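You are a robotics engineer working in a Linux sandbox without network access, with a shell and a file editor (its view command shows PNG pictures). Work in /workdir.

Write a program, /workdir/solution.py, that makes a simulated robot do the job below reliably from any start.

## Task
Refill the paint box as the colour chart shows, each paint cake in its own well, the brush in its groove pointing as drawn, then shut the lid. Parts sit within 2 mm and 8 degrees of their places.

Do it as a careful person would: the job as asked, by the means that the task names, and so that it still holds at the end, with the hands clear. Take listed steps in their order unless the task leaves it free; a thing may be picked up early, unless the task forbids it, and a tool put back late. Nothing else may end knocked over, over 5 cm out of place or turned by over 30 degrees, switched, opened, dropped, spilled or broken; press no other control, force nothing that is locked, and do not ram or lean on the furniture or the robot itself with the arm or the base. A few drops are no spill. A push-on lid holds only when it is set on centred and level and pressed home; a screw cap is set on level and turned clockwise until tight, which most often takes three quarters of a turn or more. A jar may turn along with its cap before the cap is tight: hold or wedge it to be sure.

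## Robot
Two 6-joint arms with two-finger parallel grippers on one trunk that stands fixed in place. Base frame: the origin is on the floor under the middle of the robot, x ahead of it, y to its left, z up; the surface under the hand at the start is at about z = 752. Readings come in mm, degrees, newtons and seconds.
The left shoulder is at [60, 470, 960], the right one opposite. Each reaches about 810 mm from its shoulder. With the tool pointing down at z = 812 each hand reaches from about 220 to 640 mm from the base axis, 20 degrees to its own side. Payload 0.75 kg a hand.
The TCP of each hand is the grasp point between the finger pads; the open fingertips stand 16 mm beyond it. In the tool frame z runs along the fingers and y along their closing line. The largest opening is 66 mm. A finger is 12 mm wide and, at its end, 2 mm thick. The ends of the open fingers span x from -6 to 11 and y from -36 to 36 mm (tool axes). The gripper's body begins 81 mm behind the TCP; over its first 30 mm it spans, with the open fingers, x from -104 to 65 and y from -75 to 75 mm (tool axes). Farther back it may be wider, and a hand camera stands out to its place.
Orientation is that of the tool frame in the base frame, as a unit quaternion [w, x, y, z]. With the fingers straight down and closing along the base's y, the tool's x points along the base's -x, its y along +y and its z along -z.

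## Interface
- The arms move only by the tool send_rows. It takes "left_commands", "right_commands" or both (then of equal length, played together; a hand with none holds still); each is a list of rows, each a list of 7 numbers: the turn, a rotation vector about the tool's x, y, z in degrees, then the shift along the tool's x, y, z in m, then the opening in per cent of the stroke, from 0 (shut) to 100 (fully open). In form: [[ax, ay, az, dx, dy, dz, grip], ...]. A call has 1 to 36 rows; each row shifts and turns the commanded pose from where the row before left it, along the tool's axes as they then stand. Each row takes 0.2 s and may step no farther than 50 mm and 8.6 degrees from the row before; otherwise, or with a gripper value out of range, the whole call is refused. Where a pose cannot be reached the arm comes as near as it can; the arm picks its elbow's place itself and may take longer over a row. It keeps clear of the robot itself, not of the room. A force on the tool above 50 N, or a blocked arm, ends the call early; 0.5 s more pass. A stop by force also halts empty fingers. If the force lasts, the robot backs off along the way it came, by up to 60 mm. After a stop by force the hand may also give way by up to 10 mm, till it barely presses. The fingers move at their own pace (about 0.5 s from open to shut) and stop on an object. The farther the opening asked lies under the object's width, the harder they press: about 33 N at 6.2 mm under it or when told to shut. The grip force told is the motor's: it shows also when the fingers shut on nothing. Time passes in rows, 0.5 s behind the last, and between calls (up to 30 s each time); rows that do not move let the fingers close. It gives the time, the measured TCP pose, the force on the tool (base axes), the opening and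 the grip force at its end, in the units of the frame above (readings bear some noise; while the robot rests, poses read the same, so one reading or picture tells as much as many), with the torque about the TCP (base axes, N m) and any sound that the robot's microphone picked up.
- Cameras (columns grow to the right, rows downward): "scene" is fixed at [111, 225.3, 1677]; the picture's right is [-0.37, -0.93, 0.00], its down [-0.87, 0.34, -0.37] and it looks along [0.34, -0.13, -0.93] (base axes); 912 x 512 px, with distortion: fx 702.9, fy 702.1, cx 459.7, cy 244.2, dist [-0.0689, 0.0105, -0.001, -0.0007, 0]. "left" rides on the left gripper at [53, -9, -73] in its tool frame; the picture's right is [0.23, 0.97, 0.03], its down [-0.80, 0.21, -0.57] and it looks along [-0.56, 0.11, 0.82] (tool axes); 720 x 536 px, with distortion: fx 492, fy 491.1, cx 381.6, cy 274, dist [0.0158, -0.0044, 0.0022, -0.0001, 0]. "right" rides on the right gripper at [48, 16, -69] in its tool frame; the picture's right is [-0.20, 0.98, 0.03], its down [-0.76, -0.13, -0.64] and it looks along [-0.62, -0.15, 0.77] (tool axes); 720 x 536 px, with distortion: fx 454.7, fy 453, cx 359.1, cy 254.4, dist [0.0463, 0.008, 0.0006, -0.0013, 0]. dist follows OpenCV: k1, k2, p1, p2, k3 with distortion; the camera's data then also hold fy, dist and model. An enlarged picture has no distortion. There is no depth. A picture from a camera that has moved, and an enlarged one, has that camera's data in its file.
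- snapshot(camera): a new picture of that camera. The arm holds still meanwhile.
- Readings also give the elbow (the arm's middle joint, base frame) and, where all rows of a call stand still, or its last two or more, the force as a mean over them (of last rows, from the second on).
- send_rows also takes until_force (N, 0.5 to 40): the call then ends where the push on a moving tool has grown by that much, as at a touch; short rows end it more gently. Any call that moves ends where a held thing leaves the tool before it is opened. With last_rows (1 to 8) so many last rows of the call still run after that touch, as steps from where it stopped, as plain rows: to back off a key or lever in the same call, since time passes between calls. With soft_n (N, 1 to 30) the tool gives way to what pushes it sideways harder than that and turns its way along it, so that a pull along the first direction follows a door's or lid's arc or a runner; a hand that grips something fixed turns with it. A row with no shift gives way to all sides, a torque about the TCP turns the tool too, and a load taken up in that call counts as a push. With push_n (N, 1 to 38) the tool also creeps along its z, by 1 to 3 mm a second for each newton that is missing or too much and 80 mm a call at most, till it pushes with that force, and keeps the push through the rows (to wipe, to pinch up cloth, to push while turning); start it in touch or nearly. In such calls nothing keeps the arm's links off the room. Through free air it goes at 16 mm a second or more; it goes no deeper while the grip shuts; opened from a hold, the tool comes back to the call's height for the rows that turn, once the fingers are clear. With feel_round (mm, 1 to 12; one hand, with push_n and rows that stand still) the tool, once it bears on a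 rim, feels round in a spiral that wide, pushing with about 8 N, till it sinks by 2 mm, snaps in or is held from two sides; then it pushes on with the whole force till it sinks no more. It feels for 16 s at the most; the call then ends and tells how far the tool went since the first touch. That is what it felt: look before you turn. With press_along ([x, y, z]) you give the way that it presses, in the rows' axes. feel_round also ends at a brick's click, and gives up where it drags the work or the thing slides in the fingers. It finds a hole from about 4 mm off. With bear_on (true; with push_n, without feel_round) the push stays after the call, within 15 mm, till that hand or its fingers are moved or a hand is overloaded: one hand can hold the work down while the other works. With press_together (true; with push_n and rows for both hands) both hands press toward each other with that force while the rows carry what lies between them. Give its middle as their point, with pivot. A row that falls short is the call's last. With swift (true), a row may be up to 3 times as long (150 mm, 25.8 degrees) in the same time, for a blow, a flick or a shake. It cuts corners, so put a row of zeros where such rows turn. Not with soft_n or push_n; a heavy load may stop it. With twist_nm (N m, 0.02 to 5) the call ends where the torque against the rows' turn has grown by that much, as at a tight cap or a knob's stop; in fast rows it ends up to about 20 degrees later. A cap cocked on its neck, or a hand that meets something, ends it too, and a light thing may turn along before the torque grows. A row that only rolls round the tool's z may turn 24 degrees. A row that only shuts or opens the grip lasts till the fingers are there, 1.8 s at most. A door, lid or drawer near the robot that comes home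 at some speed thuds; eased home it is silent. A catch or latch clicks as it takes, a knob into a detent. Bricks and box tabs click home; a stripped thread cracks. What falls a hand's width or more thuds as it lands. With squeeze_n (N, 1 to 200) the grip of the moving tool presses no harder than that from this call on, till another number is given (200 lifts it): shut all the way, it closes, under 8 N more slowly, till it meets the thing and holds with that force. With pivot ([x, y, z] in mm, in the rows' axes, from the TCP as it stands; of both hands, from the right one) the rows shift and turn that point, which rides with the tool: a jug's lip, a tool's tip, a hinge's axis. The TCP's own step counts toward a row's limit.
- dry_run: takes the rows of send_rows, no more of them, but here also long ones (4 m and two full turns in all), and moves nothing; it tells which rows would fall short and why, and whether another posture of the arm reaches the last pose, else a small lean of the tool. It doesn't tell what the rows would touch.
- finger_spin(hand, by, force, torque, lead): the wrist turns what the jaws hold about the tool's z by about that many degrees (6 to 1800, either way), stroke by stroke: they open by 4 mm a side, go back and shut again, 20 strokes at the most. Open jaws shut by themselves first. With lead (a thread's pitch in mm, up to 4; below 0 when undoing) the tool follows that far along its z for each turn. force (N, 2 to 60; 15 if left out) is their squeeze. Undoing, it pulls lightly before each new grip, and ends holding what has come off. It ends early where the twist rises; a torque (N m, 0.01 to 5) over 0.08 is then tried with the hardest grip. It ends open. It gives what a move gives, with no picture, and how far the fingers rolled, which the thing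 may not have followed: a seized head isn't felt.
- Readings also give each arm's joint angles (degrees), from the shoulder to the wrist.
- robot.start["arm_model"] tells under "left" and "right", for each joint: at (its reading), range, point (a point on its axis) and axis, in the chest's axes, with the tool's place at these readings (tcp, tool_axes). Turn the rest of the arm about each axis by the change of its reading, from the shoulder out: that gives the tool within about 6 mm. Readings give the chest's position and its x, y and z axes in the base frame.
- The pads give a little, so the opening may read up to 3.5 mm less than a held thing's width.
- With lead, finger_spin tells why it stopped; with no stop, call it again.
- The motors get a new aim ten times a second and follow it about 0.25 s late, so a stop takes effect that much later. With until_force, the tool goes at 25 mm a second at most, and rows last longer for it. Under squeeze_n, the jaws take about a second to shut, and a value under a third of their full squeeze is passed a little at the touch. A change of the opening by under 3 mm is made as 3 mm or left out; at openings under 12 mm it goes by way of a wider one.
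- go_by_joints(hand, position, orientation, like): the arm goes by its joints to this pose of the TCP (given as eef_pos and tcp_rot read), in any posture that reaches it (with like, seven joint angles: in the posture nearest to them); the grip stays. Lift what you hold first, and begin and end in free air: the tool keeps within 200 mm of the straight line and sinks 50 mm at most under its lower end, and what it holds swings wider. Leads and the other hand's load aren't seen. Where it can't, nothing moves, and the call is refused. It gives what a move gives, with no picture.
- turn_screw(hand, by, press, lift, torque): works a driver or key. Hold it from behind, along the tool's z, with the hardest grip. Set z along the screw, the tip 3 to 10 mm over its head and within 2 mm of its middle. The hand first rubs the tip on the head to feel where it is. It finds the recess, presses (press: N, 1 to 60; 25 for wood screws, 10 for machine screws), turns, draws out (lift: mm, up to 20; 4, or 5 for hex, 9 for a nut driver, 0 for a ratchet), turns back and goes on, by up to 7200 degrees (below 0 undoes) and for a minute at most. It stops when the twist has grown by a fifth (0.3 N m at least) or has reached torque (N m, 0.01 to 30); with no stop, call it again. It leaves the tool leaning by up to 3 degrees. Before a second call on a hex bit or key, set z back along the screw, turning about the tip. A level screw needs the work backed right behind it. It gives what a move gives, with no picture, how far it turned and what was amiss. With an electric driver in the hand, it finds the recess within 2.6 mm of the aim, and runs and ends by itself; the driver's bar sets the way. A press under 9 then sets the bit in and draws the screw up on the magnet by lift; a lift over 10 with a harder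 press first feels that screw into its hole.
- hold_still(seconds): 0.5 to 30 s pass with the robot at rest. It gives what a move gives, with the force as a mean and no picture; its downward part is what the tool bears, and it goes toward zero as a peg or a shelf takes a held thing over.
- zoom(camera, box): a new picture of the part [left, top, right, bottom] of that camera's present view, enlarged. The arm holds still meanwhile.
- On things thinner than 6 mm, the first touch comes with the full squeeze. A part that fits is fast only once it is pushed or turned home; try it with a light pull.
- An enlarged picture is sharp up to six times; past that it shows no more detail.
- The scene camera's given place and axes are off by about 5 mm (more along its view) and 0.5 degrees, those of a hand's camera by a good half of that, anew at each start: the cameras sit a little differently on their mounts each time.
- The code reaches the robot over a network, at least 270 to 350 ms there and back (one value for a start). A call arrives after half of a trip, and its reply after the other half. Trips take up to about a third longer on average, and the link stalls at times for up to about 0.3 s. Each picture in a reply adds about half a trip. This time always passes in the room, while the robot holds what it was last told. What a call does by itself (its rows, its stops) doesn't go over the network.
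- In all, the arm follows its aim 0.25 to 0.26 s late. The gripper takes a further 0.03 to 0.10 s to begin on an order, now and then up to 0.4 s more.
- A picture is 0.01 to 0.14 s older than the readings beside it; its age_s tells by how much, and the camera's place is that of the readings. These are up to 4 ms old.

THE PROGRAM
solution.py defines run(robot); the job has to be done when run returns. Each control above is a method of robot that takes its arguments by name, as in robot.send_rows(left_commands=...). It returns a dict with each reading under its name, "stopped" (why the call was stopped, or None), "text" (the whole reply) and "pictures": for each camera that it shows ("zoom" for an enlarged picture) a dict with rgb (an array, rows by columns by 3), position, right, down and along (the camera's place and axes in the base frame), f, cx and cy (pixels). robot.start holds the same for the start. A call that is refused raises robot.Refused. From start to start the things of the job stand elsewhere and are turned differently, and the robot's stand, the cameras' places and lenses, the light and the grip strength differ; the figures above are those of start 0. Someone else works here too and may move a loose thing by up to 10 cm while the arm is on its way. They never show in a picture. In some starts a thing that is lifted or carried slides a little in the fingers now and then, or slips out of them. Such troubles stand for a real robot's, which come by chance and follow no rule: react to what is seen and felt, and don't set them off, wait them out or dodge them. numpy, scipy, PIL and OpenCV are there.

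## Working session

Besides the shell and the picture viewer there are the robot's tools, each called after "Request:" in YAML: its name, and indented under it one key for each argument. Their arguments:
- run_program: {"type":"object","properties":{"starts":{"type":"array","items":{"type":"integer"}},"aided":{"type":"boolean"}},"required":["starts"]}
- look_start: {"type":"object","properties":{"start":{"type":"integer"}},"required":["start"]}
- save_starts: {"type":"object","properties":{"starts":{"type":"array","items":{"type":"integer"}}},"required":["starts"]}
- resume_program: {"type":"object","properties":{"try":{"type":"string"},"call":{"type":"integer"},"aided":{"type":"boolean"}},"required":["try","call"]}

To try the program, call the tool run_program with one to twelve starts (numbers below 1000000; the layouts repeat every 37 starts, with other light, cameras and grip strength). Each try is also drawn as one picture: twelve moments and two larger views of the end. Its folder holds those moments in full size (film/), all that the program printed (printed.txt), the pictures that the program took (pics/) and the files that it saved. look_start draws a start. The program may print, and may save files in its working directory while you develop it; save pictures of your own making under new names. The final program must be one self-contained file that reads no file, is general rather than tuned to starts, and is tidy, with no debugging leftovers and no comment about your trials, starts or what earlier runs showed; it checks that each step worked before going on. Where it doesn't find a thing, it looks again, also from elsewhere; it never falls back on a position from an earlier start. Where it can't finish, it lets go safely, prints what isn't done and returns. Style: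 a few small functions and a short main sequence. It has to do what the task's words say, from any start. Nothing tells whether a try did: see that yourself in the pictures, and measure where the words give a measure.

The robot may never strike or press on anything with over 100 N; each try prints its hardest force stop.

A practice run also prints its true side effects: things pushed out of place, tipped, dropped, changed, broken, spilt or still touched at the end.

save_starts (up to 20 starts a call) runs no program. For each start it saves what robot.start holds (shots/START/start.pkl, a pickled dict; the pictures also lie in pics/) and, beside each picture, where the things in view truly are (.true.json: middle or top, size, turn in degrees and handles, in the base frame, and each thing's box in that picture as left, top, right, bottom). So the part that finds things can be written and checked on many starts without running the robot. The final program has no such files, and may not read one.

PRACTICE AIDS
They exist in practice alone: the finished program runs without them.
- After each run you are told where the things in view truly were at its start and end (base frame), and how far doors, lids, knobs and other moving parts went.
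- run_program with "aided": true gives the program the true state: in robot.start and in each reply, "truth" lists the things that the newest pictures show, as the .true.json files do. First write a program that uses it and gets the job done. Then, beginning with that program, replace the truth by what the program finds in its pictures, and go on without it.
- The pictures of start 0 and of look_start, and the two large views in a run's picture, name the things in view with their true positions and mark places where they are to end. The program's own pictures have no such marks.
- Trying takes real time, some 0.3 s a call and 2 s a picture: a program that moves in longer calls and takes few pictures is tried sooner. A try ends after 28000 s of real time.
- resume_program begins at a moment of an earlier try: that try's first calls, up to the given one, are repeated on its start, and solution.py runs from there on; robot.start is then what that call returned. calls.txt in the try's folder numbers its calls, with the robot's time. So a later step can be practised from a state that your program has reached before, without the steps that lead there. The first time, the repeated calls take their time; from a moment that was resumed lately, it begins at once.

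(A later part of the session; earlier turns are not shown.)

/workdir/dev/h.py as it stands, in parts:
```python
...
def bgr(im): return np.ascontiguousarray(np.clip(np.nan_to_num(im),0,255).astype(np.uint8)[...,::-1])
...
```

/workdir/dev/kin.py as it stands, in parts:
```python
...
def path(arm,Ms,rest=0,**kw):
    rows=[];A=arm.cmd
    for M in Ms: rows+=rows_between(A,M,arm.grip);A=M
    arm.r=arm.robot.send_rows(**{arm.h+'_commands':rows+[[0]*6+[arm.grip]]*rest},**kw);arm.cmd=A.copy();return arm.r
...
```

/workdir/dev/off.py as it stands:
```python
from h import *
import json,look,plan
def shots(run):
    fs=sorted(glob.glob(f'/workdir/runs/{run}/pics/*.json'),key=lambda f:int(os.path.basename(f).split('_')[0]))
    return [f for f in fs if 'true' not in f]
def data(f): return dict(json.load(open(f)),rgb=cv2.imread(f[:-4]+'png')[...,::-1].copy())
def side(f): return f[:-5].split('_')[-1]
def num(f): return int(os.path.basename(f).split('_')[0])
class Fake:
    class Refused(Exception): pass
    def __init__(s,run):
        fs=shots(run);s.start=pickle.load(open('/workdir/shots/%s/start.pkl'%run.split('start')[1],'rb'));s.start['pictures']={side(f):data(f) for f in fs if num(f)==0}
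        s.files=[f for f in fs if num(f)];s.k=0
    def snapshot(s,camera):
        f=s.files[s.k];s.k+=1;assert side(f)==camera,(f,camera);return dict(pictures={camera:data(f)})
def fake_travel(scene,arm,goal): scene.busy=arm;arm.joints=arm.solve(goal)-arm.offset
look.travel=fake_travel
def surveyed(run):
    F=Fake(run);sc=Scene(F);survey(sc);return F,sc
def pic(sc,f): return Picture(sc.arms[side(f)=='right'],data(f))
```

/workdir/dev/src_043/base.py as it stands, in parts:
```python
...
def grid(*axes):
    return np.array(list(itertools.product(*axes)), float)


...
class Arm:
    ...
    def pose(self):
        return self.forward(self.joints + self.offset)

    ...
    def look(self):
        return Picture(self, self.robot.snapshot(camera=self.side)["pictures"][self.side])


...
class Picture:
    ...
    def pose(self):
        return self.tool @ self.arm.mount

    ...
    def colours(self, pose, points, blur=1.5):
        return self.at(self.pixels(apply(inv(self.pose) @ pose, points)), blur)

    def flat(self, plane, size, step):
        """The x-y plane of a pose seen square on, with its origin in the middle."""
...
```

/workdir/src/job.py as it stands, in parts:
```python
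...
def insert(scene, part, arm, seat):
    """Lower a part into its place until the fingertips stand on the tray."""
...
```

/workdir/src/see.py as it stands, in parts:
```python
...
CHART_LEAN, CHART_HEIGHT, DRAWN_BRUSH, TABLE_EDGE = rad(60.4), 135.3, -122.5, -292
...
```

```bash
cd /workdir && cat src/base.py
```

```text
import collections
import contextlib
import copy
import functools
import itertools
import warnings

import cv2
import numpy as np
from numpy import radians as rad
from numpy.linalg import inv, norm
from scipy.ndimage import gaussian_filter1d
from scipy.optimize import linear_sum_assignment
from scipy.spatial.transform import Rotation

warnings.filterwarnings("ignore", category=RuntimeWarning)  # NaN stands for what a picture does not show

# ---------------------------------------------------------------- geometry

X, Y, Z = np.eye(3)
from dbg import note, show


def shift(x=0.0, y=0.0, z=0.0):
    pose = np.eye(4)
    pose[:3, 3] = x, y, z
    return pose


def turn(vector):
    pose = np.eye(4)
    pose[:3, :3] = cv2.Rodrigues(np.asarray(vector, float))[0]
    return pose


def motion(vector):
    """The pose for a rotation vector followed by three shifts."""
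    return shift(*vector[3:6]) @ turn(vector[:3])


def rotation_of(pose):
    return Rotation.from_matrix(pose[:3, :3]).as_rotvec()


def error_of(pose):
    """Three shifts and three turns in degrees."""
    return np.r_[pose[:3, 3], np.degrees(rotation_of(pose))]


def heading(pose):
    return np.arctan2(pose[1, 0], pose[0, 0])


def levelled(pose):
    return shift(*pose[:3, 3]) @ turn(Z * heading(pose))


def apply(pose, points):
    return np.asarray(points) @ pose[:3, :3].T + pose[:3, 3]


def unit(vectors):
    return vectors / (norm(vectors, axis=-1, keepdims=True) + 1e-12)


def grid(*axes):
    return np.array(list(itertools.product(*axes)), float)


def rectangle(x, y, width, height, z=0.0):
    """Four sides, anticlockwise."""
    corners = [(x + i * width / 2, y + j * height / 2, z) for i, j in ((-1, -1), (1, -1), (1, 1), (-1, 1))]
    return list(zip(corners, corners[1:] + corners[:1]))


def edges_of(segments, spacing, trim):
    """Rows of a point and a direction, spread along line segments."""
    rows = []
    for a, b in np.array(segments, float):
        length, way = norm(b - a), unit(b - a)
        count = max(2, int((length - 2 * trim) / spacing) + 1)
        rows += [np.r_[a + way * t, way] for t in np.linspace(trim, length - trim, count)]
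    return np.array(rows)


class Block:
    """A cuboid between two corners given in the frame of a pose."""

    def __init__(self, pose, low, high):
        self.corners = apply(pose, grid(*zip(low, high)))
        self.to_middle, self.half = shift(*-np.add(low, high) / 2) @ inv(pose), np.subtract(high, low) / 2

    def distances(self, points):
        beyond = abs(apply(self.to_middle, points)) - self.half
        return norm(np.maximum(beyond, 0), axis=-1) + np.minimum(beyond.max(-1), 0)


def clearance(blocks, points):
    return min([block.distances(points).min() for block in blocks], default=np.inf)


def robust_fit(misses, x, spread, widths):
    """Gauss-Newton steps that discount misses beyond each width in turn; x is expected within its spread of 0."""
    for width in widths:
        miss = misses(x)
        slopes = np.stack([(misses(x + step) - miss) / 1e-4 for step in np.eye(len(x)) * 1e-4], 1)
        weighted = slopes.T / (4 * (width**2 + miss**2))
        x = x - np.linalg.solve(weighted @ slopes + np.diag(1 / spread**2), weighted @ miss + x / spread**2)
    return x


# ---------------------------------------------------------------- the robot

UPPER_ARM, FOREARM, HAND, ELBOW_BEND = 305.85, 300.0, 199.75, rad(11.227)
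SAG, FRICTION = rad([0, 0.70, 0.55, 0, 0.08, 0]), rad([0.33, 0.47, 0.50, 0.04, 0.05, 0.30])
STIFFNESS = np.array([43, 265, 227, 78, 37, 10]) * 1000.0  # N mm per radian
OPEN, STRETCH = 66.0, 602.0
PLATFORM = Block(np.eye(4), (-400, -700, 700), (176, 700, 842))
FINGERTIP = np.array([2.8, 0.0, 16.0])
# Cross sections of a finger: z, then the limits in x and in y (y from the finger's inner tip).
FINGER = [(16, (-2.1, 7.74), (-0.08, 1.96)), (-20, (-15.0, 15.0), (3.5, 17.7)), (-50, (-25.5, 25), (6, 29))]


class Trouble(Exception):
    """A step did not work out."""


def finger_sections(opening, side):
    return [(grid(xs, ys, [z]) + Y * opening / 2) * [1, side, 1] for z, xs, ys in FINGER]


class Arm:
    """One arm. Its poses are true ones: the readings corrected by the calibrated joint offsets."""

    def __init__(self, robot, side):
        self.robot, self.side = robot, side
        self.sign = 1 if side == "left" else -1
        self.shoulder = np.array([60.0, 470.0 * self.sign, 959.95])
        self.offset = np.zeros(6)
        self.trim = np.zeros((2, 6))
        self.opening = OPEN
        self.aim = None
        self.floor, self.drift = 0.0, np.zeros(2)
        self.clicks = 0
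        self.white = np.full(3, 170.0)
        self.held, self.load = None, np.zeros((0, 3))
        self.read(robot.start)
        self.given_mount = inv(self.forward(self.joints)) @ camera_pose(robot.start["pictures"][side])
        self.mount = self.given_mount

    def forward(self, q):
        swing = turn(Z * q[0])
        elbow = self.shoulder + (swing @ turn(Y * (q[1] + ELBOW_BEND)))[:3, 2] * UPPER_ARM
        wrist = shift(*elbow) @ swing @ turn(Y * (q[1] + q[2])) @ shift(z=FOREARM)
        return wrist @ turn(Z * q[3]) @ turn(Y * q[4]) @ turn(Z * q[5]) @ shift(z=HAND)

    def slopes(self, q):
        """How the tool's position changes with each joint."""
        return np.array([(self.forward(q + step) - self.forward(q))[:3, 3] / 1e-4 for step in np.eye(6) * 1e-4]).T

    def reach(self, pose):
        return apply(pose, -Z * HAND) - self.shoulder

    def solve(self, pose):
        w = self.reach(pose)
        bend = np.arccos(np.clip((w @ w - UPPER_ARM**2 - FOREARM**2) / (2 * UPPER_ARM * FOREARM), -1, 1))
        lift = np.arctan2(norm(w[:2]), w[2]) - np.arctan2(FOREARM * np.sin(bend), UPPER_ARM + FOREARM * np.cos(bend))
        swing = np.arctan2(w[1], w[0])
        r = (turn(Z * swing) @ turn(Y * (lift + bend))).T @ pose
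        return np.array([swing, lift - ELBOW_BEND, bend + ELBOW_BEND, np.arctan2(r[1, 2], r[0, 2]),
                         np.arccos(np.clip(r[2, 2], -1, 1)), np.arctan2(r[2, 1], -r[2, 0])])

    def read(self, reply):
        self.reply = reply
        mirror = np.array([-self.sign, 1, 1, -self.sign, 1, -self.sign])
        q = rad(np.delete(reply[self.side + "_joint angles"], 2)) * mirror
        # The tool's position is read more finely than the angles.
        self.joints = q + np.linalg.pinv(self.slopes(q)) @ (reply[self.side + "_eef_pos"] - self.forward(q)[:3, 3])
        self.width = float(reply[self.side + "_grip_width"])

    @property
    def pose(self):
        return self.forward(self.joints + self.offset)

    def lead(self, q, way):
        """How far the aim must lead joints that move this way (-1, 0 or 1 each), against sag and friction."""
        elbow_load = np.sin(q[1] + q[2])
        load = np.array([1, np.sin(q[1] + ELBOW_BEND) + elbow_load, elbow_load, 1, 1, 1])
        return (FRICTION * way - SAG) * load + self.trim[0] + self.trim[1] * way

    def call(self, control, **arguments):
        try:
            self.read(control(**arguments))
            self.clicks += "click" in str(self.reply.get("heard"))
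            hindrance = self.reply["stopped"]
        except self.robot.Refused as refusal:
            hindrance = refusal
        if hindrance:
            self.aim = None
            raise Trouble(f"the {self.side} arm was stopped: {hindrance}")

    def anchor(self):
        """Give the arm an absolute aim, from which rows can be counted."""
        aim = self.forward(self.joints + self.lead(self.joints, np.zeros(6, int)))
        quaternion = np.roll(Rotation.from_matrix(aim[:3, :3]).as_quat(), 1)
        self.call(self.robot.go_by_joints, hand=self.side, position=aim[:3, 3].tolist(), orientation=quaternion.tolist(),
                  like=[float(angle) for angle in self.reply[self.side + "_joint angles"]])
        self.aim = aim

    def send(self, steps, **options):
        rows = [np.r_[np.degrees(rotation_of(step)), step[:3, 3] / 1000, np.clip(self.opening / OPEN * 100, 0, 100)].tolist()
                for step in steps]
        for first in range(0, len(rows), 36):
            self.call(self.robot.send_rows, **{self.side + "_commands": rows[first:first + 36]}, **options)

    def within_reach(self, pose):
        """The pose, drawn level towards the shoulder if the arm is too short for it."""
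        reach = self.reach(pose)
        return shift(*-max(0, norm(reach[:2]) - np.sqrt(STRETCH**2 - reach[2] ** 2)) * unit(reach[:2])) @ pose

    def between(self, a, b, part):
        """Joints on the straight way between two poses; the wrist rolls evenly and within its range."""
        roll = self.solve(a)[5] * (1 - part) + self.solve(b)[5] * part
        pose = a * (1 - part) + b * part
        pose[:3, 2] = unit(pose[:3, 2])
        return np.r_[self.solve(self.within_reach(pose))[:5], roll]

    def leg(self, a, b, speed):
        """Joints for each row from pose a to pose b, slowing down at the end."""
        parts = np.linspace(0, 1, 9)
        poses = [self.forward(self.between(a, b, part)) for part in parts]
        steps = [inv(p) @ q for p, q in zip(poses, poses[1:])]
        rows = np.cumsum([0] + [max(norm(s[:3, 3]) / 38, norm(rotation_of(s)) / rad(6.3)) / speed for s in steps])
        to_go = np.r_[0, 0.04, 0.15, 0.4, np.arange(1, rows[-1])]
        return [self.between(a, b, np.interp(rows[-1] - d, rows, parts)) for d in to_go[::-1] if d <= rows[-1]]

    def drive(self, path, **options):
        """Follow true joint angles, aiming ahead of them by the sag and the friction."""
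        if self.aim is None:
            self.anchor()
        path = np.array(path) - self.offset
        last, way, steps = self.joints, np.zeros(6, int), []
        for q in path:
            moved = abs(q - last) > rad(0.04)
            way, last = np.where(moved, np.sign(q - last), way).astype(int), np.where(moved, q, last)
            aim = self.forward(q + self.lead(q, way))
            step = error_of(inv(self.aim) @ aim)
            for rows in range(int(max(norm(step[:3]) / 48, norm(step[3:]) / 8.3)) + 1, 0, -1):
                step = error_of(inv(self.aim) @ aim) / rows
                steps.append(shift(*step[:3]) @ turn(rad(step[3:])))
                self.aim = self.aim @ steps[-1]
        self.send(steps, **options)
        if abs(path[-1] - self.joints).max() > rad(0.9):
            note("   re-anchor", np.degrees(path[-1] - self.joints))
            self.aim = None
        else:
            self.trim += 0.06 * np.array([abs(way), way]) * np.clip(path[-1] - self.joints, -rad(0.3), rad(0.3))

    def move(self, *poses, speed=1.0):
        stops = [self.pose, *poses]
        self.drive([q for a, b in zip(stops, stops[1:]) for q in self.leg(a, b, speed)])

    def lower(self, goal, frame=np.eye(4), play=np.inf):
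        """Come down on a pose, and again while a frame that rides with the tool is off by more than the play.

        Coming from above and slightly outside takes up the joints' friction, so that a press from there goes straight down.
        """
        beyond, above = np.zeros(3), shift(*0.7 * unit(self.reach(goal)[:2]), 8) @ goal
        for attempt in range(10):
            self.move(shift(*beyond) @ above, shift(*beyond) @ goal, speed=0.4)
            miss = error_of(inv(goal @ frame) @ self.pose @ frame)
            note("   settle", miss)
            if (abs(miss[:3]) < play).all() or (self.pose - goal)[2, 3] > 4:
                return
            beyond += (goal - self.pose)[:3, 3] / (attempt + 6)

    def push(self, force=2.5, slide=np.zeros(3)):
        """Creep straight down for a moment, up to this force above the joints' friction, while sliding along."""
        rows = 6 + int((norm(slide) + force) / 3)
        steps, down = [shift(*slide @ self.pose[:3, :3] / rows)] * rows, -self.forward(self.joints)[2, :3]
        self.send(steps, push_n=force, press_along=down.tolist())
        self.aim = None

    def push_harder(self, force, increase):
        """Raise the force of a push, drawing the aim back by as much as the soft arm would give sideways."""
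        slopes = self.slopes(self.joints)
        self.push(force, -increase * slopes @ (slopes[2] / STIFFNESS) * [1, 1, 0])

    def press(self):
        """Go straight down until the hand bears lightly on something."""
        for _ in range(6):
            height = self.pose[2, 3]
            self.push()
            note("   press", height - self.pose[2, 3], np.array(self.reply[self.side + "_ft_force"]), self.width)
            if self.reply[self.side + "_ft_force"][2] > 5 or height - self.pose[2, 3] < 1:
                return

    def grip(self, opening, **options):
        """Move the fingers while the hand stays put. A part that turns between them may interrupt the call."""
        for _ in range(3):
            self.drive([self.joints + self.offset])
            self.opening = opening
            with contextlib.suppress(Trouble):
                return self.send([np.eye(4)] * 2, **options)

    def hold(self, pose, block):
        """Note that something is held at a pose in the tool's frame, and what room it takes."""
        self.held, self.load = pose, block.corners

    def release(self, opening):
        self.held, self.load = None, np.zeros((0, 3))
        self.grip(opening)

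    def lift(self, height):
        self.move(shift(z=height) @ self.pose, speed=0.5)

    def fingertips(self):
        return apply(self.pose, np.vstack([finger_sections(self.width, side)[0] for side in (1, -1)]))

    def look(self):
        return Picture(self, self.robot.snapshot(camera=self.side)["pictures"][self.side])


# ---------------------------------------------------------------- pictures

def camera_pose(data):
    axes = Rotation.from_matrix(np.c_[data["right"], data["down"], data["along"]])
    return motion(np.r_[axes.as_rotvec(), data["position"]])


def smooth(image, sigma):
    """Gaussian blur that passes over hidden (NaN) pixels and keeps them hidden."""
    seen = np.isfinite(image).astype(np.float32)
    return cv2.GaussianBlur(np.nan_to_num(image), (0, 0), sigma) / (cv2.GaussianBlur(seen, (0, 0), sigma) + 1e-6) + 0 * image


class Picture:
    """An undistorted hand camera picture. What the fingers hide reads as NaN."""

    def __init__(self, arm, data):
        self.arm, self.width = arm, arm.width
        self.joints = arm.solve(camera_pose(data) @ inv(arm.given_mount))
        self.f = data["f"]
        self.lens = np.array([[data["f"], 0, data["cx"]], [0, data.get("fy", data["f"]), data["cy"]], [0, 0, 1.0]])
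        maps = cv2.initUndistortRectifyMap(self.lens, np.array(data.get("dist", np.zeros(5)), float), None, self.lens,
                                           data["rgb"].shape[1::-1], cv2.CV_32FC1)
        self.rgb = cv2.remap(data["rgb"], *maps, cv2.INTER_CUBIC, borderMode=cv2.BORDER_REPLICATE)
        self.hide_fingers()
        if len(arm.load):
            self.hide(apply(inv(arm.mount), arm.load))

    @property
    def tool(self):
        return self.arm.forward(self.joints + self.arm.offset)

    @property
    def pose(self):
        return self.tool @ self.arm.mount

    def pixels(self, points):
        """Where points of the camera's frame lie in the picture."""
        return (points / np.maximum(points[..., 2:], 1e-3)) @ self.lens[:2].T

    def hide(self, points, margin=5):
        hull = cv2.convexHull(np.clip(self.pixels(points), -9999, 9999).round().astype(np.int32))
        cv2.fillConvexPoly(self.hidden, hull, 1)
        cv2.polylines(self.hidden, [hull], True, 1, margin)
        self.image.cache_clear()

    def hide_fingers(self):
        self.hidden = np.zeros(self.rgb.shape[:2], np.uint8)
        for side in (1, -1):
            sections = apply(inv(self.arm.mount), finger_sections(self.width, side))
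            for pair in zip(sections, sections[1:]):
                self.hide(np.vstack(pair))

    def hues(self):
        """The same picture without its light and shade."""
        other, logs = copy.copy(self), np.log(cv2.GaussianBlur(np.float32(self.rgb), (0, 0), 0.6) + 6)
        other.rgb = 128 + 100 * (logs - logs.mean(2, keepdims=True))
        return other

    @functools.lru_cache(maxsize=6)
    def image(self, blur):
        image = cv2.GaussianBlur(self.rgb.astype(np.float32), (0, 0), blur)
        image[self.hidden > 0] = np.nan
        return image

    def at(self, pixels, blur=0.7):
        where = np.clip(pixels, -9, 9999).astype(np.float32).reshape(-1, pixels.shape[-2], 2)
        colours = cv2.remap(self.image(blur), where, None, cv2.INTER_LINEAR, borderValue=(np.nan,) * 3)
        return colours.reshape(*pixels.shape[:-1], 3)

    def colours(self, pose, points, blur=1.5):
        return self.at(self.pixels(apply(inv(self.pose) @ pose, points)), blur)

    def flat(self, plane, size, step):
        """The x-y plane of a pose seen square on, with its origin in the middle."""
        w, h = int(size[0] / step), int(size[1] / step)
        to_camera = (inv(self.pose) @ plane)[:3, [0, 1, 3]] @ [[step, 0, step * (1 - w) / 2], [0, step, step * (1 - h) / 2], [0, 0, 1]]
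        flat = cv2.warpPerspective(self.image(0.7 if step < 2 else 1.5), self.lens @ to_camera, (w, h),
                                   flags=cv2.INTER_LINEAR | cv2.WARP_INVERSE_MAP, borderValue=(np.nan,) * 3)
        flat[np.add.outer(np.arange(h) * to_camera[2, 1], np.arange(w) * to_camera[2, 0]) + to_camera[2, 2] < 20] = np.nan
        return flat

    def find_edges(self, view, edges, reach, signed):
        """Search across each model edge for the steepest step (from dark on its left to light, if signed)."""
        points = apply(view, edges[:, :3])
        start = self.pixels(points)
        across = unit(self.pixels(apply(view, edges[:, :3] + 0.1 * edges[:, 3:])) - start)[:, ::-1] * [-1, 1]
        span = np.maximum(reach * self.f / np.maximum(points[:, 2], 20), 2.5)
        offsets = np.linspace(-1, 1, 31) * span[:, None]
        profile = self.at(start[:, None] + across[:, None] * offsets[..., None], 0.7 if np.median(span) < 12 else 1.5)
        slope = np.gradient(profile, axis=1) / (span[:, None, None] / 15)
        slope = slope.mean(2) if signed else np.sqrt((slope**2).mean(2))
        seen = np.isfinite(slope).all(1)
        slope = gaussian_filter1d(np.nan_to_num(slope), np.clip(8 / np.median(span), 0.6, 3), axis=1)
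        peak = slope.argmax(1)
        found = seen & (peak > 0) & (peak < 30) & (slope.max(1) > 2)
        rows, peak = np.arange(len(peak)), np.clip(peak, 1, 29)
        a, b, c = slope[rows, peak - 1], slope[rows, peak], slope[rows, peak + 1]
        offset = offsets[rows, peak] + span / 15 * np.clip((a - c) / (2 * (a - 2 * b + c) - 1e-9), -1, 1)
        return start + across * offset[:, None], across, seen, found

    def slide(self, pose, edges, moves, gap=0.5):
        """Of small moves (rows of a rotation vector and shifts), the one that lays the edges on the most colour steps."""
        view = inv(self.pose) @ pose
        start = self.pixels(apply(view, edges[:, :3]))
        across = unit(self.pixels(apply(view, edges[:, :3] + 0.1 * edges[:, 3:])) - start)[:, ::-1] * [-1, 1]
        across *= max(1, gap * self.f / max(view[2, 3], 20))
        points = edges[:, :3] @ Rotation.from_rotvec(-moves[:, :3]).as_matrix() + moves[:, None, 3:]
        pixels = self.pixels(apply(view, points))
        steps = norm(self.at(pixels + across) - self.at(pixels - across), axis=2)
        return pose @ motion(moves[np.nan_to_num(steps / (steps + 15), nan=0.4).sum(1).argmax()])

    def fit(self, pose, edges, reaches, freedom=(10, 10, 10, 50, 50, 50), signed=True, tolerance=0.7):
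        """Fit a model's edges to the picture; freedom is how far it may turn (degrees) and shift.

        Returns the pose and the shares of the edges that match and that are in view but do not.
        """
        view, change = inv(self.pose) @ pose, np.zeros(6)
        spread = np.r_[rad(freedom[:3]), freedom[3:]]
        scale = self.f / max(np.median(apply(view, edges[:, :3])[:, 2]), 20)
        for reach in reaches:
            pixels, across, seen, found = self.find_edges(view @ motion(change), edges, reach, signed)

            def misses(change):
                return ((self.pixels(apply(view @ motion(change), edges[found, :3])) - pixels[found]) * across[found]).sum(1)

            change = robust_fit(misses, change, spread, np.maximum(0.35, reach * scale * np.array([0.3, 0.2, 0.15, 0.1, 0.1])))
        matched = (abs(misses(change)) < tolerance).sum() / len(edges)
        return pose @ motion(change), matched, seen.mean() - matched
```

```bash
cd /workdir && cat src/plan.py dev/h.py; ls runs/046_start404/pics | tr '\n' ' '
```

```text
from see import *

# ---------------------------------------------------------------- planning

DOWN = turn(Y * np.pi)
TILTS = rad([-40, -32, -22, -11, 0, 11, 22, 32])
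# Shutting the lid: its angle, how far the fingers reach down from its edge, and which one bears on it (-1 behind, 1 in front).
# A finger that bears always draws out towards the edge; rubbing the other way, it would drag the light box along.
SWEEP = [(122, 20, 0), (122, 20, -0.5), (120, 20, -1), (109, 16, -1), (98, 12, -1), (86, 9, -1), (86, 9, -0.6), (86, 32, -0.6),
         (82, 32, -1), (66, 29, -1), (53, 19, 1), (34, 10, 1), (15, 0, 1)]
SWEEP_OPENING = 44.0
BODY = np.r_[grid((-20, 0, 20), range(-75, 76, 10), (-74, -90)), grid((40, 52, 65), range(-32, 33, 16), (-68, -80, -94)),
             grid(range(-115, -20, 12), (-25, 0, 25), (-84, -107, -130)),
             [(36 * np.cos(a), 36 * np.sin(a), z) for a, z in grid(rad(range(0, 360, 45)), range(-240, -100, 30))]]


@functools.cache
def hand_points(opening):
    fingers = [a + (b - a) * part for side in (1, -1) for a, b in itertools.pairwise(finger_sections(opening, side))
               for part in (0, 0.12, 0.25, 0.5, 0.75, 1)]
    return np.vstack(fingers + [BODY])


def tall_things(scene, with_lid=True):
    """The robot's own platform, the chart, the low and the tall things behind it, and the open lid."""
    blocks = [PLATFORM]
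    if scene.chart is not None:
        blocks += [scene.chart_block()] + [Block(levelled(scene.chart), (-900, front, -200), (900, 500, height - CHART_HEIGHT))
                                           for front, height in ((-22, 40), (70, 250))]
    return blocks + scene.lid_blocks() if with_lid and scene.lid and scene.box is not None else blocks


def strain(arm, pose):
    """How far a pose stretches the arm (mm from shoulder to wrist); infinite if a joint cannot take it."""
    q = np.degrees(arm.solve(pose) - arm.offset)
    possible = (q > [-150, -95, 19, -100, 12, -166]).all() and (q < [150, 66, 168, 100, 120, 166]).all()
    stretch = norm(arm.reach(pose))
    return stretch if possible and stretch < STRETCH + 0.1 else np.inf


def travel(scene, arm, goal):
    """Go to a pose over the top of whatever is in the way, with the other arm out of it."""
    for other in scene.arms:
        if other is not arm and scene.busy is other:
            park(scene, other)
    scene.busy = arm
    ends, blocks, points = (arm.pose, goal), tall_things(scene), np.r_[hand_points(round(arm.opening)), arm.load]
    if scene.table is not None:
        blocks.append(Block(np.eye(4), (0, -2000, 0), (2000, 2000, scene.table + 20)))
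    short = norm((goal - arm.pose)[:2, 3]) < 25 and norm(rotation_of(inv(goal) @ arm.pose)) < 0.3
    wanted = np.array([min([22] + [clearance([block], apply(end, points)) - 1 for end in ends]) for block in blocks])
    for height in np.arange(min(end[2, 3] for end in ends), 1150, 12):
        over = [shift(z=max(0, height - end[2, 3])) @ end for end in ends]
        swept = np.array([apply(arm.forward(arm.between(*over, part)), points) for part in np.linspace(0, 1, 25)])
        if ([clearance([block], swept) for block in blocks] >= (wanted if short else np.maximum(wanted, 12))).all():
            break
    arm.move(*over, goal, speed=0.6 if short else 1)


def hover(scene, arm, goal):
    """Go to a pose well above a goal from which the camera shows it between the fingers."""
    target, back, points = apply(goal, FINGERTIP), unit(goal[:2, 0]), hand_points(round(arm.opening))
    for height, distance in itertools.product((110, 70, 40), range(0, 141, 20)):
        pose, eye = shift(*back * distance, height) @ goal, arm.mount[:3, 3]
        pose = arm.within_reach(pose @ shift(y=eye[1] * (apply(inv(pose), target) - FINGERTIP)[2] / (FINGERTIP - eye)[2]))
        _, y, z = apply(inv(pose @ arm.mount), target)
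        if y > -0.36 * z and strain(arm, pose) < np.inf and clearance(tall_things(scene), apply(pose, points)) > 8:
            return travel(scene, arm, pose)
    return travel(scene, arm, shift(z=25) @ goal)


def park(scene, arm):
    travel(scene, arm, shift(300, 470 * arm.sign, 1020) @ DOWN)
    scene.busy = None


def viewpoint(scene, arm, target, distance, earlier, yaws=range(0, 360, 30), slant=33):
    """A pose that shows the target clear of the fingers and is unlike the earlier ones; None if there is none."""
    sight = unit([16, 0, 16] - arm.mount[:3, 3])
    focus = shift(*-(arm.mount[:3, 3] + sight * distance))
    blocks, points, options = tall_things(scene), np.r_[hand_points(OPEN), arm.load], []
    for yaw, tip, lean in rad(grid(yaws, (-35, -20, -5, 10), (-25, 0, 25))):
        pose = shift(*target) @ turn(Z * yaw) @ turn(X * lean) @ turn(-Y * tip) @ DOWN @ focus
        if strain(arm, pose) < 590 and (pose[:3, :3] @ sight)[2] < -np.cos(rad(slant)):
            novelty = min([norm(pose[:3, :3] - other[:3, :3]) for other in earlier], default=0)
            options.append((min(novelty, 1) - 0.1 * norm(arm.solve(pose) - arm.joints), pose))
    for _, pose in sorted(options, key=lambda option: -option[0]):
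        line = np.linspace((pose @ arm.mount)[:3, 3], target, 60)
        if clearance(blocks, apply(pose, points)) > 30 and clearance(blocks, line) > 12:
            return pose
    return None


Way = collections.namedtuple("Way", "cost arm pose hold span opening kind")


def standing(tilt):
    """The tool's pose when its fingertips stand on the origin, tilted about their closing line."""
    return shift(z=4.9 * abs(np.sin(tilt)) + 0.4) @ turn(Y * tilt) @ DOWN @ shift(*-FINGERTIP)


def awkwardness(arm, tool, opening, tall, low):
    """A cost for coming down on a pose near the end of the arm's reach or close to other things."""
    stretch = max(strain(arm, tool @ turn(Z * rad(roll))) for roll in (-7, 7))
    if stretch == np.inf:
        return np.inf
    points = apply(tool, np.r_[hand_points(round(opening)), np.linspace(arm.mount[:3, 3], FINGERTIP, 12)])
    room = min(clearance(tall, points + grid([0], [0], (-3, 15, 30, 50, 80))[:, None]), clearance(low, points - 3 * Z) + 3)
    return np.inf if room < 2.5 else (max(0, stretch - 570) / 15) ** 2 + (max(0, 11 - room) / 3) ** 2


def ways_to_hold(scene, part, pose, leans=(0,), skews=(0,), kinds=None):
    """The best way of each kind (arm, grip, tilt) to hold a part at a pose.

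    A way has the part's pose, turned or leant as the fingers would have it, and the tool's pose relative to that.
    """
    tall, low, ways = tall_things(scene), [], {}
    if pose[2, 3] < scene.table + 8:
        low = [scene.shell_block()] + [body(other, other.pose) for other in scene.loose()
                                       if other is not part and norm(other.pose[:3, 3] - pose[:3, 3]) < 80]
    for kind in kinds or itertools.product(scene.arms, part.grips, TILTS):
        arm, (yaw, span), tilt = kind
        hold = shift(part.handle, 0, part.bare - part.size[2] / 2) @ turn(Z * rad(yaw)) @ standing(tilt)
        # At a cake's ends, a fingertip could wedge in the gap of its well.
        cost = 0 if low or span < 20 else np.inf
        best = Way(np.inf, arm, pose, hold, span, OPEN, kind)
        for lean, skew, flip in itertools.product(leans, skews if span < 20 else (0,), part.ways_round):
            total = cost + (tilt / rad(30)) ** 2 + (lean / 6) ** 2 + (skew / 14) ** 2
            if total < best.cost:
                posed = pose @ turn(Z * rad(flip + skew)) @ turn(apply(turn(Z * rad(yaw)), X) * rad(lean))
                opening = (span + 13 * abs(np.sin(rad(skew)))) / np.cos(rad(skew)) + (14 if low else 10)
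                total += awkwardness(arm, posed @ hold, opening, tall, low)
                best = Way(total, arm, posed, hold, span, opening, kind) if total < best.cost else best
        ways[kind] = best
    return ways


def takes_and_puts(scene, part):
    return (ways_to_hold(scene, part, part.pose, part.leans, part.skews),
            ways_to_hold(scene, part, scene.box @ part.seat, part.leans))


def cheapest(takes, puts):
    return min(((takes[kind].cost + puts[kind].cost, takes[kind], puts[kind]) for kind in takes), key=lambda pair: pair[0])


def free_spots(scene, part):
    """Places on the table where a part can be put down, those that both arms reach best first."""
    ground = shift(z=scene.table + part.size[2] / 2 - scene.chart[2, 3]) @ levelled(scene.chart)
    spots = apply(ground, grid(range(-280, 331, 15), range(-265, -124, 15), [0]))
    blocks = [scene.shell_block()] + [body(other, other.pose) for other in scene.loose() if other is not part]
    room = np.min([block.distances(spots + Z * height) - margin for things, height, margin in
                   ((blocks, 0, 18), (tall_things(scene), 80, 40)) for block in things], axis=0)
    spots = spots[room > part.size.max() / 2]
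    spots, chosen = spots[np.argsort(np.max([norm(spots - arm.shoulder, axis=1) for arm in scene.arms], axis=0))], []
    for spot in spots:
        if all(norm(spot - other) > 40 for other in chosen):
            chosen.append(spot)
    return chosen


def plan_carry(scene, part):
    """(cost, way to take, way to put, whether into the box): straight there, or to a spot from which that is easier."""
    takes, puts = takes_and_puts(scene, part)
    plans = [(*cheapest(takes, puts), True)]
    takes = ways_to_hold(scene, part, part.pose, (0, -7, 7, -14, 14), part.skews)
    for index, spot in enumerate(free_spots(scene, part)):
        if min(plan[0] for plan in plans) < 3 + 0.5 * index:
            break
        for yaw in range(0, 360 // len(part.ways_round), 30):
            between = ways_to_hold(scene, part, shift(*spot) @ turn(Z * rad(yaw)))
            cost, take, put = cheapest(takes, between)
            plans.append((2 + 0.5 * cost + cheapest(between, puts)[0], take, put, False))
    return min(plans, key=lambda plan: plan[0])


def plan_rest(scene, part, kind, topple=False):
    """A way to put a held part back on the table; if it is to topple over, with the hand leaning far to one side."""
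    kind, leans = ((*kind[:2], 0), (-42, 42)) if topple else (kind, (0,))
    ways = [ways_to_hold(scene, part, shift(*spot) @ turn(Z * rad(yaw)), leans, kinds=[kind])[kind]
            for spot in free_spots(scene, part) for yaw in range(0, 360 // len(part.ways_round), 30)]
    if all(way.cost == np.inf for way in ways):
        raise Trouble(f"there is no free spot for {part.name}")
    return min(ways, key=lambda way: way.cost + norm((way.pose - scene.box)[:3, 3]) / 150 + norm(way.arm.reach(way.pose @ way.hold)) / 100)


def astride_lid(scene, frame):
    """Frames parallel to this one along which fingertips astride the lid's edge lead it down."""
    section, frames = np.r_[grid([0], np.arange(90.4, 0, -1), (-6, 1)), [(0, 91, 5)]] * scene.scale, []
    for angle, depth, side in np.vstack([np.linspace(a, b, 5)[1:] for a, b in itertools.pairwise(SWEEP)]):
        lid = inv(frame) @ scene.lid_frame(rad(angle))
        points = apply(lid, section)
        level = apply(lid, grid([0], [90.4 * scene.scale - depth], (-6, 4)))[:, 2].min()
        front, back = np.percentile(points[points[:, 2] > level - 1, 1], (0, 100))
        spare = SWEEP_OPENING - 4 - (back - front)
        frames.append(frame @ shift(0, (front + back + side * spare) / 2, level))
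    return frames


def plan_sweep(scene):
    """(cost, arm, poses) for leading the lid down."""
    best, others = (np.inf, None, None), tall_things(scene, with_lid=False)
    for along, lean in itertools.product((0, -25, 25), (0, 15, 30, -15)):
        frames = astride_lid(scene, scene.box @ shift(along) @ turn(X * rad(lean)))
        for arm, flip, tilt in itertools.product(scene.arms, (0, np.pi), TILTS):
            poses = [frame @ turn(Z * flip) @ standing(tilt) for frame in frames]
            cost = (along / 20) ** 2 + ((lean - 5) / 25) ** 2 + (tilt / rad(30)) ** 2
            if cost < best[0]:
                cost += max(awkwardness(arm, pose, SWEEP_OPENING, others, []) for pose in poses[3::4])
                best = (cost, arm, poses) if cost < best[0] else best
    return best


def plan_press(scene, point, slide=np.zeros(3)):
    """(cost, arm, pose) for standing the shut fingertips on a point of the box and sliding it along."""
    options, tall, others = [], tall_things(scene), tall_things(scene, with_lid=False)
    for arm, yaw, tilt in itertools.product(scene.arms, rad(range(0, 360, 15)), TILTS):
        pose = shift(*point) @ turn(Z * yaw) @ standing(tilt)
        cost = max(awkwardness(arm, pose, 0, tall, []), awkwardness(arm, shift(*slide) @ pose, 0, others, []))
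        options.append((cost + (tilt / rad(20)) ** 2, arm, pose))
    return min(options, key=lambda option: option[0])


def strayed(scene):
    """A cost for the box having been pushed from where it stood."""
    return (max(0, norm(scene.box[:2, 3] - scene.home) - 25) / 5) ** 2


def plan_room(scene, cost_in):
    """A short slide of the box over free table that lowers a cost most; None if none helps."""
    best, moved = (cost_in(scene) + strayed(scene) - 2, None), copy.copy(scene)
    for length, angle in grid((20, 40, 60), rad(range(0, 360, 45))):
        slide = length * turn(Z * angle)[:3, 0]
        moved.box = shift(*slide) @ scene.box
        depths = apply(inv(levelled(scene.chart)), moved.shell_block().corners)[:, 1]
        lid = np.linspace(*moved.lid_blocks()[0].corners[[2, 6]], 9)
        free = all(moved.shell_block().distances(body(part, part.pose).corners).min() > 8 for part in scene.loose())
        free &= TABLE_EDGE < depths.min() and depths.max() < -80 and clearance([scene.chart_block(), PLATFORM], lid) > 10
        if free and (cost := length / 40 + strayed(moved)) < best[0]:
            best = min(best, (cost + cost_in(moved), slide), key=lambda option: option[0])
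    return best[1]
import sys;sys.path[:0]=['/workdir/src','/workdir/dev','/workdir']
import rec,job,see,base,dbg,pickle,glob,time,os
from job import *
from mont import mont
def bgr(im): return np.ascontiguousarray(np.clip(np.nan_to_num(im),0,255).astype(np.uint8)[...,::-1])
def draw(im,p,pose,E,c=(0,255,0),k=1,o=(0,0)):
    for u in p.pixels(apply(inv(p.pose)@pose,E[:,:3])):
        if abs(u).max()<5000: cv2.circle(im,tuple((((u-o+.5)*k-.5)*16).astype(int).tolist()),12,c,-1,cv2.LINE_AA,4)
    return im
N=['white','yellow','scarlet','crimson','bright blue','dark blue','light green','dark green','ochre','light brown','dark brown','black']
def truescene(s):
    class R: start=pickle.load(open(f'/workdir/shots/{s}/start.pkl','rb'))
    sc=Scene(R);t=rec.layout(s);b=t['watercolour paint box'];c=t['colour chart']
    sc.scale=b['size'][0]/142;sc.table=b['foot_top_z'][0];sc.palette=np.ones((12,3))
    sc.box=shift(*b['centre'][:2],sc.table+13*sc.scale)@turn(Z*rad(b['yaw']-180))@shift(y=3.2*sc.scale)
    sc.chart=shift(*c['centre'][:2],sc.table+135.3)@turn(Z*rad(c['yaw']))@turn(X*CHART_LEAN)
    sc.parts=[Cake(sc,i) for i in range(12)]+[Brush(sc,np.pi)]
    for p,n in zip(sc.parts,[n+' paint cake' for n in N]+['pocket paintbrush']):
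        if n in t: p.pose=shift(*t[n]['centre'][:2],sc.table+p.size[2]/2)@turn(Z*rad(t[n]['yaw']))
    return sc
def pictures(run,ns):
    """raw picture data by call number"""
    d='/workdir/runs/'+run;R=[r for r in rec.records(d) if not isinstance(r[2],str)]
    files=sorted([f for f in glob.glob(d+'/pics/*.png') if not os.path.basename(f).startswith('000_')],key=lambda f:int(os.path.basename(f).split('_')[0]));k=0;out={};mv=R[0][2]
    for n,(name,kw,r) in enumerate(R):
        if n==0: continue
        if 'left_eef_pos' in r: mv=r
        for c,p in r['pictures'].items():
            if n in ns: out[n]=(c,dict(p,rgb=cv2.imread(files[k])[...,::-1].copy()),mv,r.get('truth',[]))
            k+=1
    return out
def metas(run):
    out=[];f=open(f'/workdir/runs/{run}/meta.pkl','rb')
    while True:
        try: out.append(pickle.load(f))
        except EOFError: return out
def rebuild(run,pick,tag='found'):
    sc=pickle.load(open(f'/workdir/runs/{run}/scene_{tag}.pkl','rb'));M=[m for m in metas(run) if pick(m)];P=pictures(run,{m['n'] for m in M})
    for m in M:
        c,data,mv,T=P[m['n']];a=copy.copy(sc.arms[c=='right']);a.__dict__.update(m['arm'])
        if m['box'] is not None: sc.box=m['box'];sc.well_colours=m['well_colours']
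        m['truth']={t['name']:t for t in T}
        yield sc,m,Picture(a,data)
000_left.json 000_left.png 000_right.json 000_right.png 000_scene.json 000_scene.png 006_left.json 006_left.png 009_left.json 009_left.png 011_left.json 011_left.png 015_right.json 015_right.png 018_right.json 018_right.png 021_right.json 021_right.png 024_right.json 024_right.png 027_right.json 027_right.png 029_right.json 029_right.png 033_left.json 033_left.png 036_left.json 036_left.png 038_left.json 038_left.png 041_left.json 041_left.png 043_left.json 043_left.png 046_left.json 046_left.png 
```

```bash
cd /workdir && cat > /tmp/t404.py <<'E'
import sys;sys.path.insert(0,'/workdir/dev')
from off import *
ims=[]
def rc(scene,sightings):
    ends = np.array([grid(np.arange(40, 101, 10) * side, [DRAWN_BRUSH], [0]) for side in (-1, 1)])
    for _,p,view,m in sightings:
        chart=p.pose@view
        white = np.nanmedian(p.colours(chart, grid(np.arange(-2, 3) * 62.2, (-60, -40, 30, 60), [0])), axis=0)
        print(p.arm.side,round(m,2),white.round(),(np.log(p.colours(chart, ends) / white + 0.12) @ (1, -1, 0)).round(2).ravel())
        ims.append(bgr(p.flat(chart,(430,320),1)[::-1]))
    raise Trouble
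look.read_chart=rc
try: surveyed('046_start404')
except Trouble: pass
ims+=[0*ims[0]]*(-len(ims)%4);cv2.imwrite('/workdir/v.png',np.vstack([np.hstack(ims[i:i+4]) for i in range(0,len(ims),4)]))
E
python /tmp/t404.py
```

```text
left 0.71 [172.00 168.00 166.00] [0.04 0.07 0.35 0.37 0.37 0.38 0.37 0.04 0.05 0.03 0.04 0.04 0.04 0.05]
left 0.51 [198.00 193.00 190.00] [ nan  nan  nan  nan  nan  nan  nan 0.03 0.05 0.05 1.05 1.12 1.13 1.13]
right 0.64 [183.00 190.00 206.00] [ nan  nan  nan  nan  nan  nan  nan 0.04 0.05 1.11 1.17 1.19 1.22 1.23]
right 0.31 [188.00 195.00 211.00] [ nan  nan  nan  nan  nan  nan  nan 0.05 0.05 0.05 1.14 1.20 1.21 1.20]
right 0.68 [166.00 172.00 185.00] [0.05 0.03 0.05 0.05 0.05 0.02 0.04 1.00 1.03 1.06 1.11 1.15 1.16 1.15]
right 0.39 [186.00 192.00 206.00] [0.05 0.04 0.04 0.03 0.05 0.04 0.04 1.04 1.06 1.11 1.15 1.16 1.19 1.19]
left 0.42 [195.00 190.00 189.00] [0.30 0.31 0.31 0.33 0.33 0.33 0.34 0.08 0.32 0.71 0.95 0.95 0.96 0.96]
left 0.42 [193.00 189.00 186.00] [0.05  nan  nan  nan  nan  nan  nan 0.05 0.05 0.05 0.03 0.03 0.12 1.11]
left 0.56 [188.00 184.00 181.00] [0.03 0.05 0.03 0.04 0.03 0.09 0.33 0.05 0.12 1.07 1.09 1.12 1.15 1.16]
```

View /workdir/v.png

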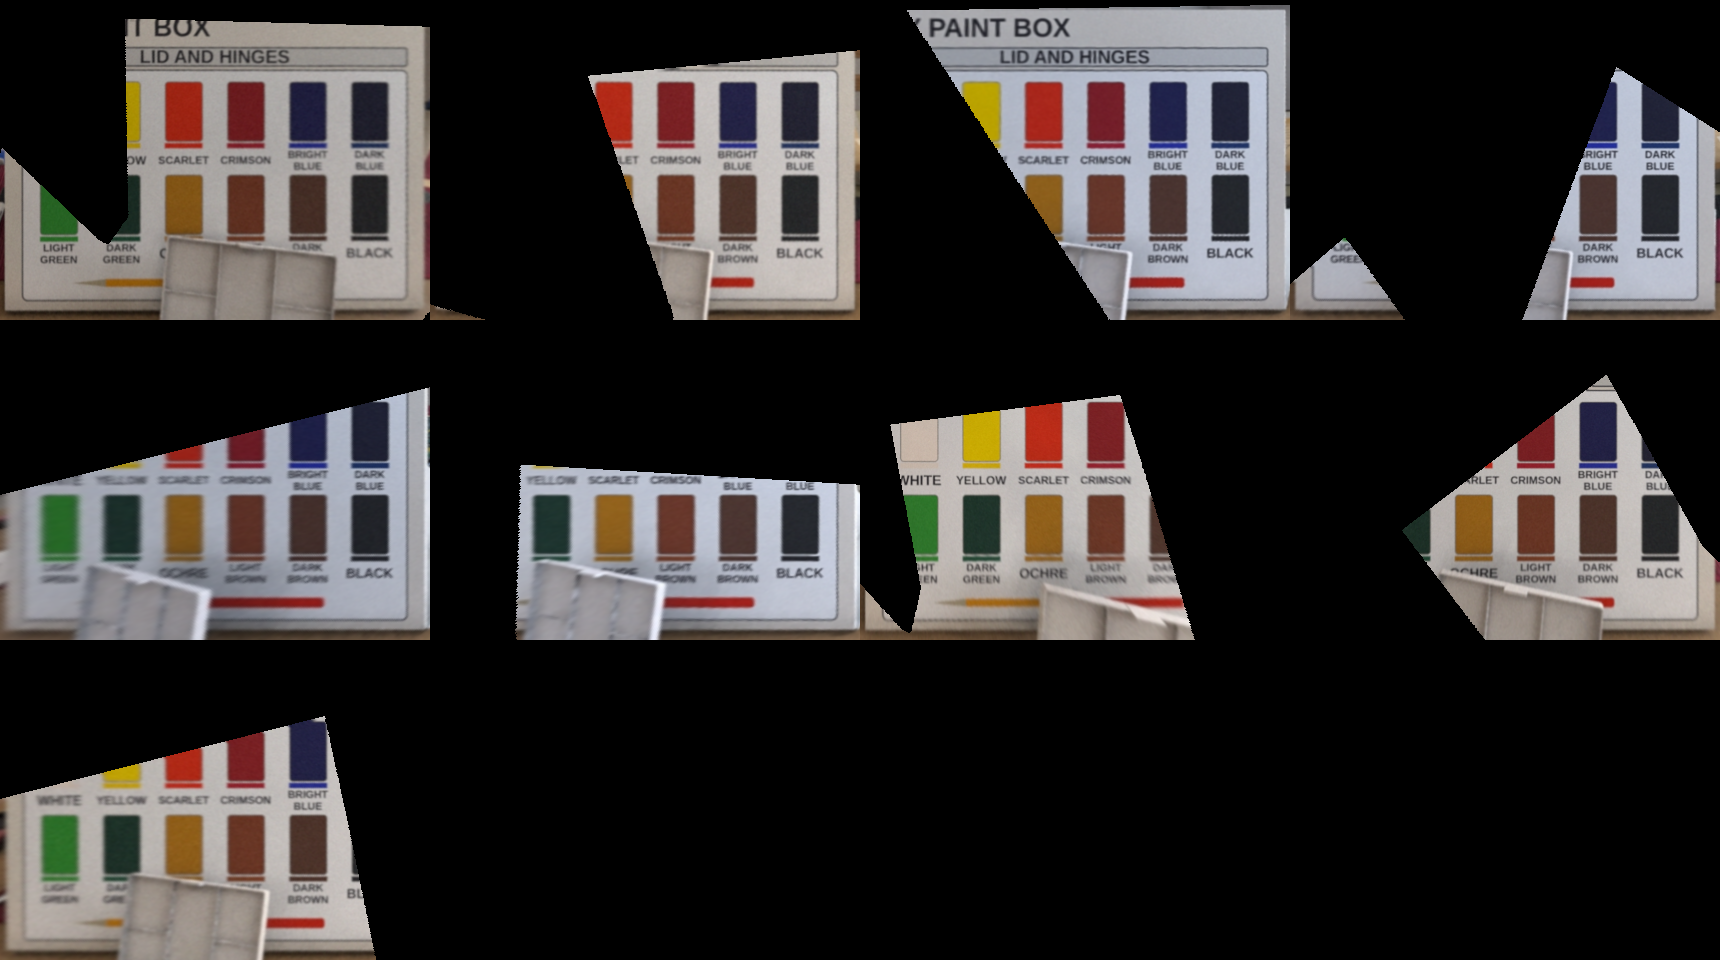

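```bash
cd /workdir && cat dev/drv_full.py dev/dbg.py dev/summ.py dev/ed.py; tail -5 runs/046_start382/calls.txt | cut -c1-200; cat runs/046_start382/printed.txt
```

```text
import sys;sys.path[:0]=['/workdir/src','/workdir/dev']
import run as dev,job
def run(robot):
    R=dev.begin(robot);dev.hooks(R);job.run(R)
import numpy as np,cv2,os,pickle
LOG=None;R=None;SHOW=True;META=None
def fmt(a):
    if isinstance(a,(float,np.floating)): return '%.2f'%a
    if isinstance(a,np.ndarray): return '['+' '.join('%.2f'%x for x in a.ravel())+']'
    return str(a)
def note(*a):
    t=('%d '%R.n if R else '')+' '.join(fmt(x) for x in a)
    if LOG: LOG.write(t+'\n');LOG.flush()
    else: print(t)
def show(tag,p,*items,scene=None,part=None):
    global META
    if not SHOW or R is None: return
    META=META or open('meta.pkl','wb');a=p.arm
    pickle.dump(dict(n=R.n,tag=tag,side=a.side,arm=dict(offset=a.offset,mount=a.mount,given_mount=a.given_mount,white=a.white,load=a.load,width=p.width),poses=[i[0] for i in items],
        box=scene and scene.box,well_colours=scene and scene.well_colours.copy(),part=part and scene.parts.index(part),done=scene and [q.done for q in scene.parts]),META);META.flush()
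    im=np.ascontiguousarray(np.uint8(np.clip(p.rgb,0,255))[...,::-1]);im=cv2.resize(im,None,fx=2,fy=2,interpolation=cv2.INTER_CUBIC)
    for (pose,E),c in zip(items,[(0,255,0),(255,0,255),(0,255,255)]):
        V=np.linalg.inv(p.pose)@pose
        for u in p.pixels(E[:,:3]@V[:3,:3].T+V[:3,3]):
            if abs(u).max()<5000: cv2.circle(im,tuple((((u+.5)*2-.5)*16).astype(int).tolist()),16,c,-1,cv2.LINE_AA,4)
    os.makedirs('dbg',exist_ok=True);cv2.imwrite('dbg/%04d_%s.jpg'%(R.n,tag),im,[1,85])
import sys,glob,re,numpy as np
np.set_printoptions(precision=2,suppress=True,linewidth=200)
run=sys.argv[1];res=[];fl=[];npress=0;nins=0
for d in sorted(glob.glob(f'/workdir/runs/{run}_start*')):
    try: L=open(d+'/log.txt').read().splitlines()
    except FileNotFoundError: continue
    s=d.split('start')[-1];n=0
    for l in L:
        if 'RESULT' in l:
            n+=1;m=re.search(r'\[(.*?)\] yaw (\S+) tilt (\S+)',l)
            if m:
                v=[*map(float,m.group(1).split()),float(m.group(2)),float(m.group(3))];res.append(v)
                if max(abs(v[0]),abs(v[1]))>2 or v[2]>(14 if 'brush' in l else 12.5) or v[4]>3 or 'brush' in l and '-b' in sys.argv: print(s,l[:110])
        if 'FLUSH' in l: fl.append(float(l.split()[2]));nins+=1
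        if 'PRESSED' in l: npress+=1
        if 'TROUBLE' in l or 'ROOM [' in l or 'pressed' in l or 'BRUSHSEEN' in l: print(s,l[:110])
    print(s,'done',n)
res=np.array(res)
if len(res): print(res.mean(0),res.std(0),abs(res).max(0))
print('flush',np.percentile(fl,[0,5,50,95,99,100]),'presses',npress,'inserts',nins)
def sub(f,a,b,n=1):
    f='/workdir/src/'+f+'.py';s=open(f).read();assert s.count(a)==1 or (n==0 and a in s),(f,a,s.count(a));open(f,'w').write(s.replace(a,b))
def between(f,a,b,new):
    f='/workdir/src/'+f+'.py';s=open(f).read();i=s.index(a);j=s.index(b,i) if b else len(s);open(f,'w').write(s[:i]+new+s[j:])
1055 2216.1 s send_rows
1056 2217.7 s send_rows
1057 2218.1 s snapshot
1058 2220.2 s send_rows
1059 2226.4 s send_rows
Trying again: paint cake 7 was not gripped
Not done: the lid stays open without paint cake 7
```

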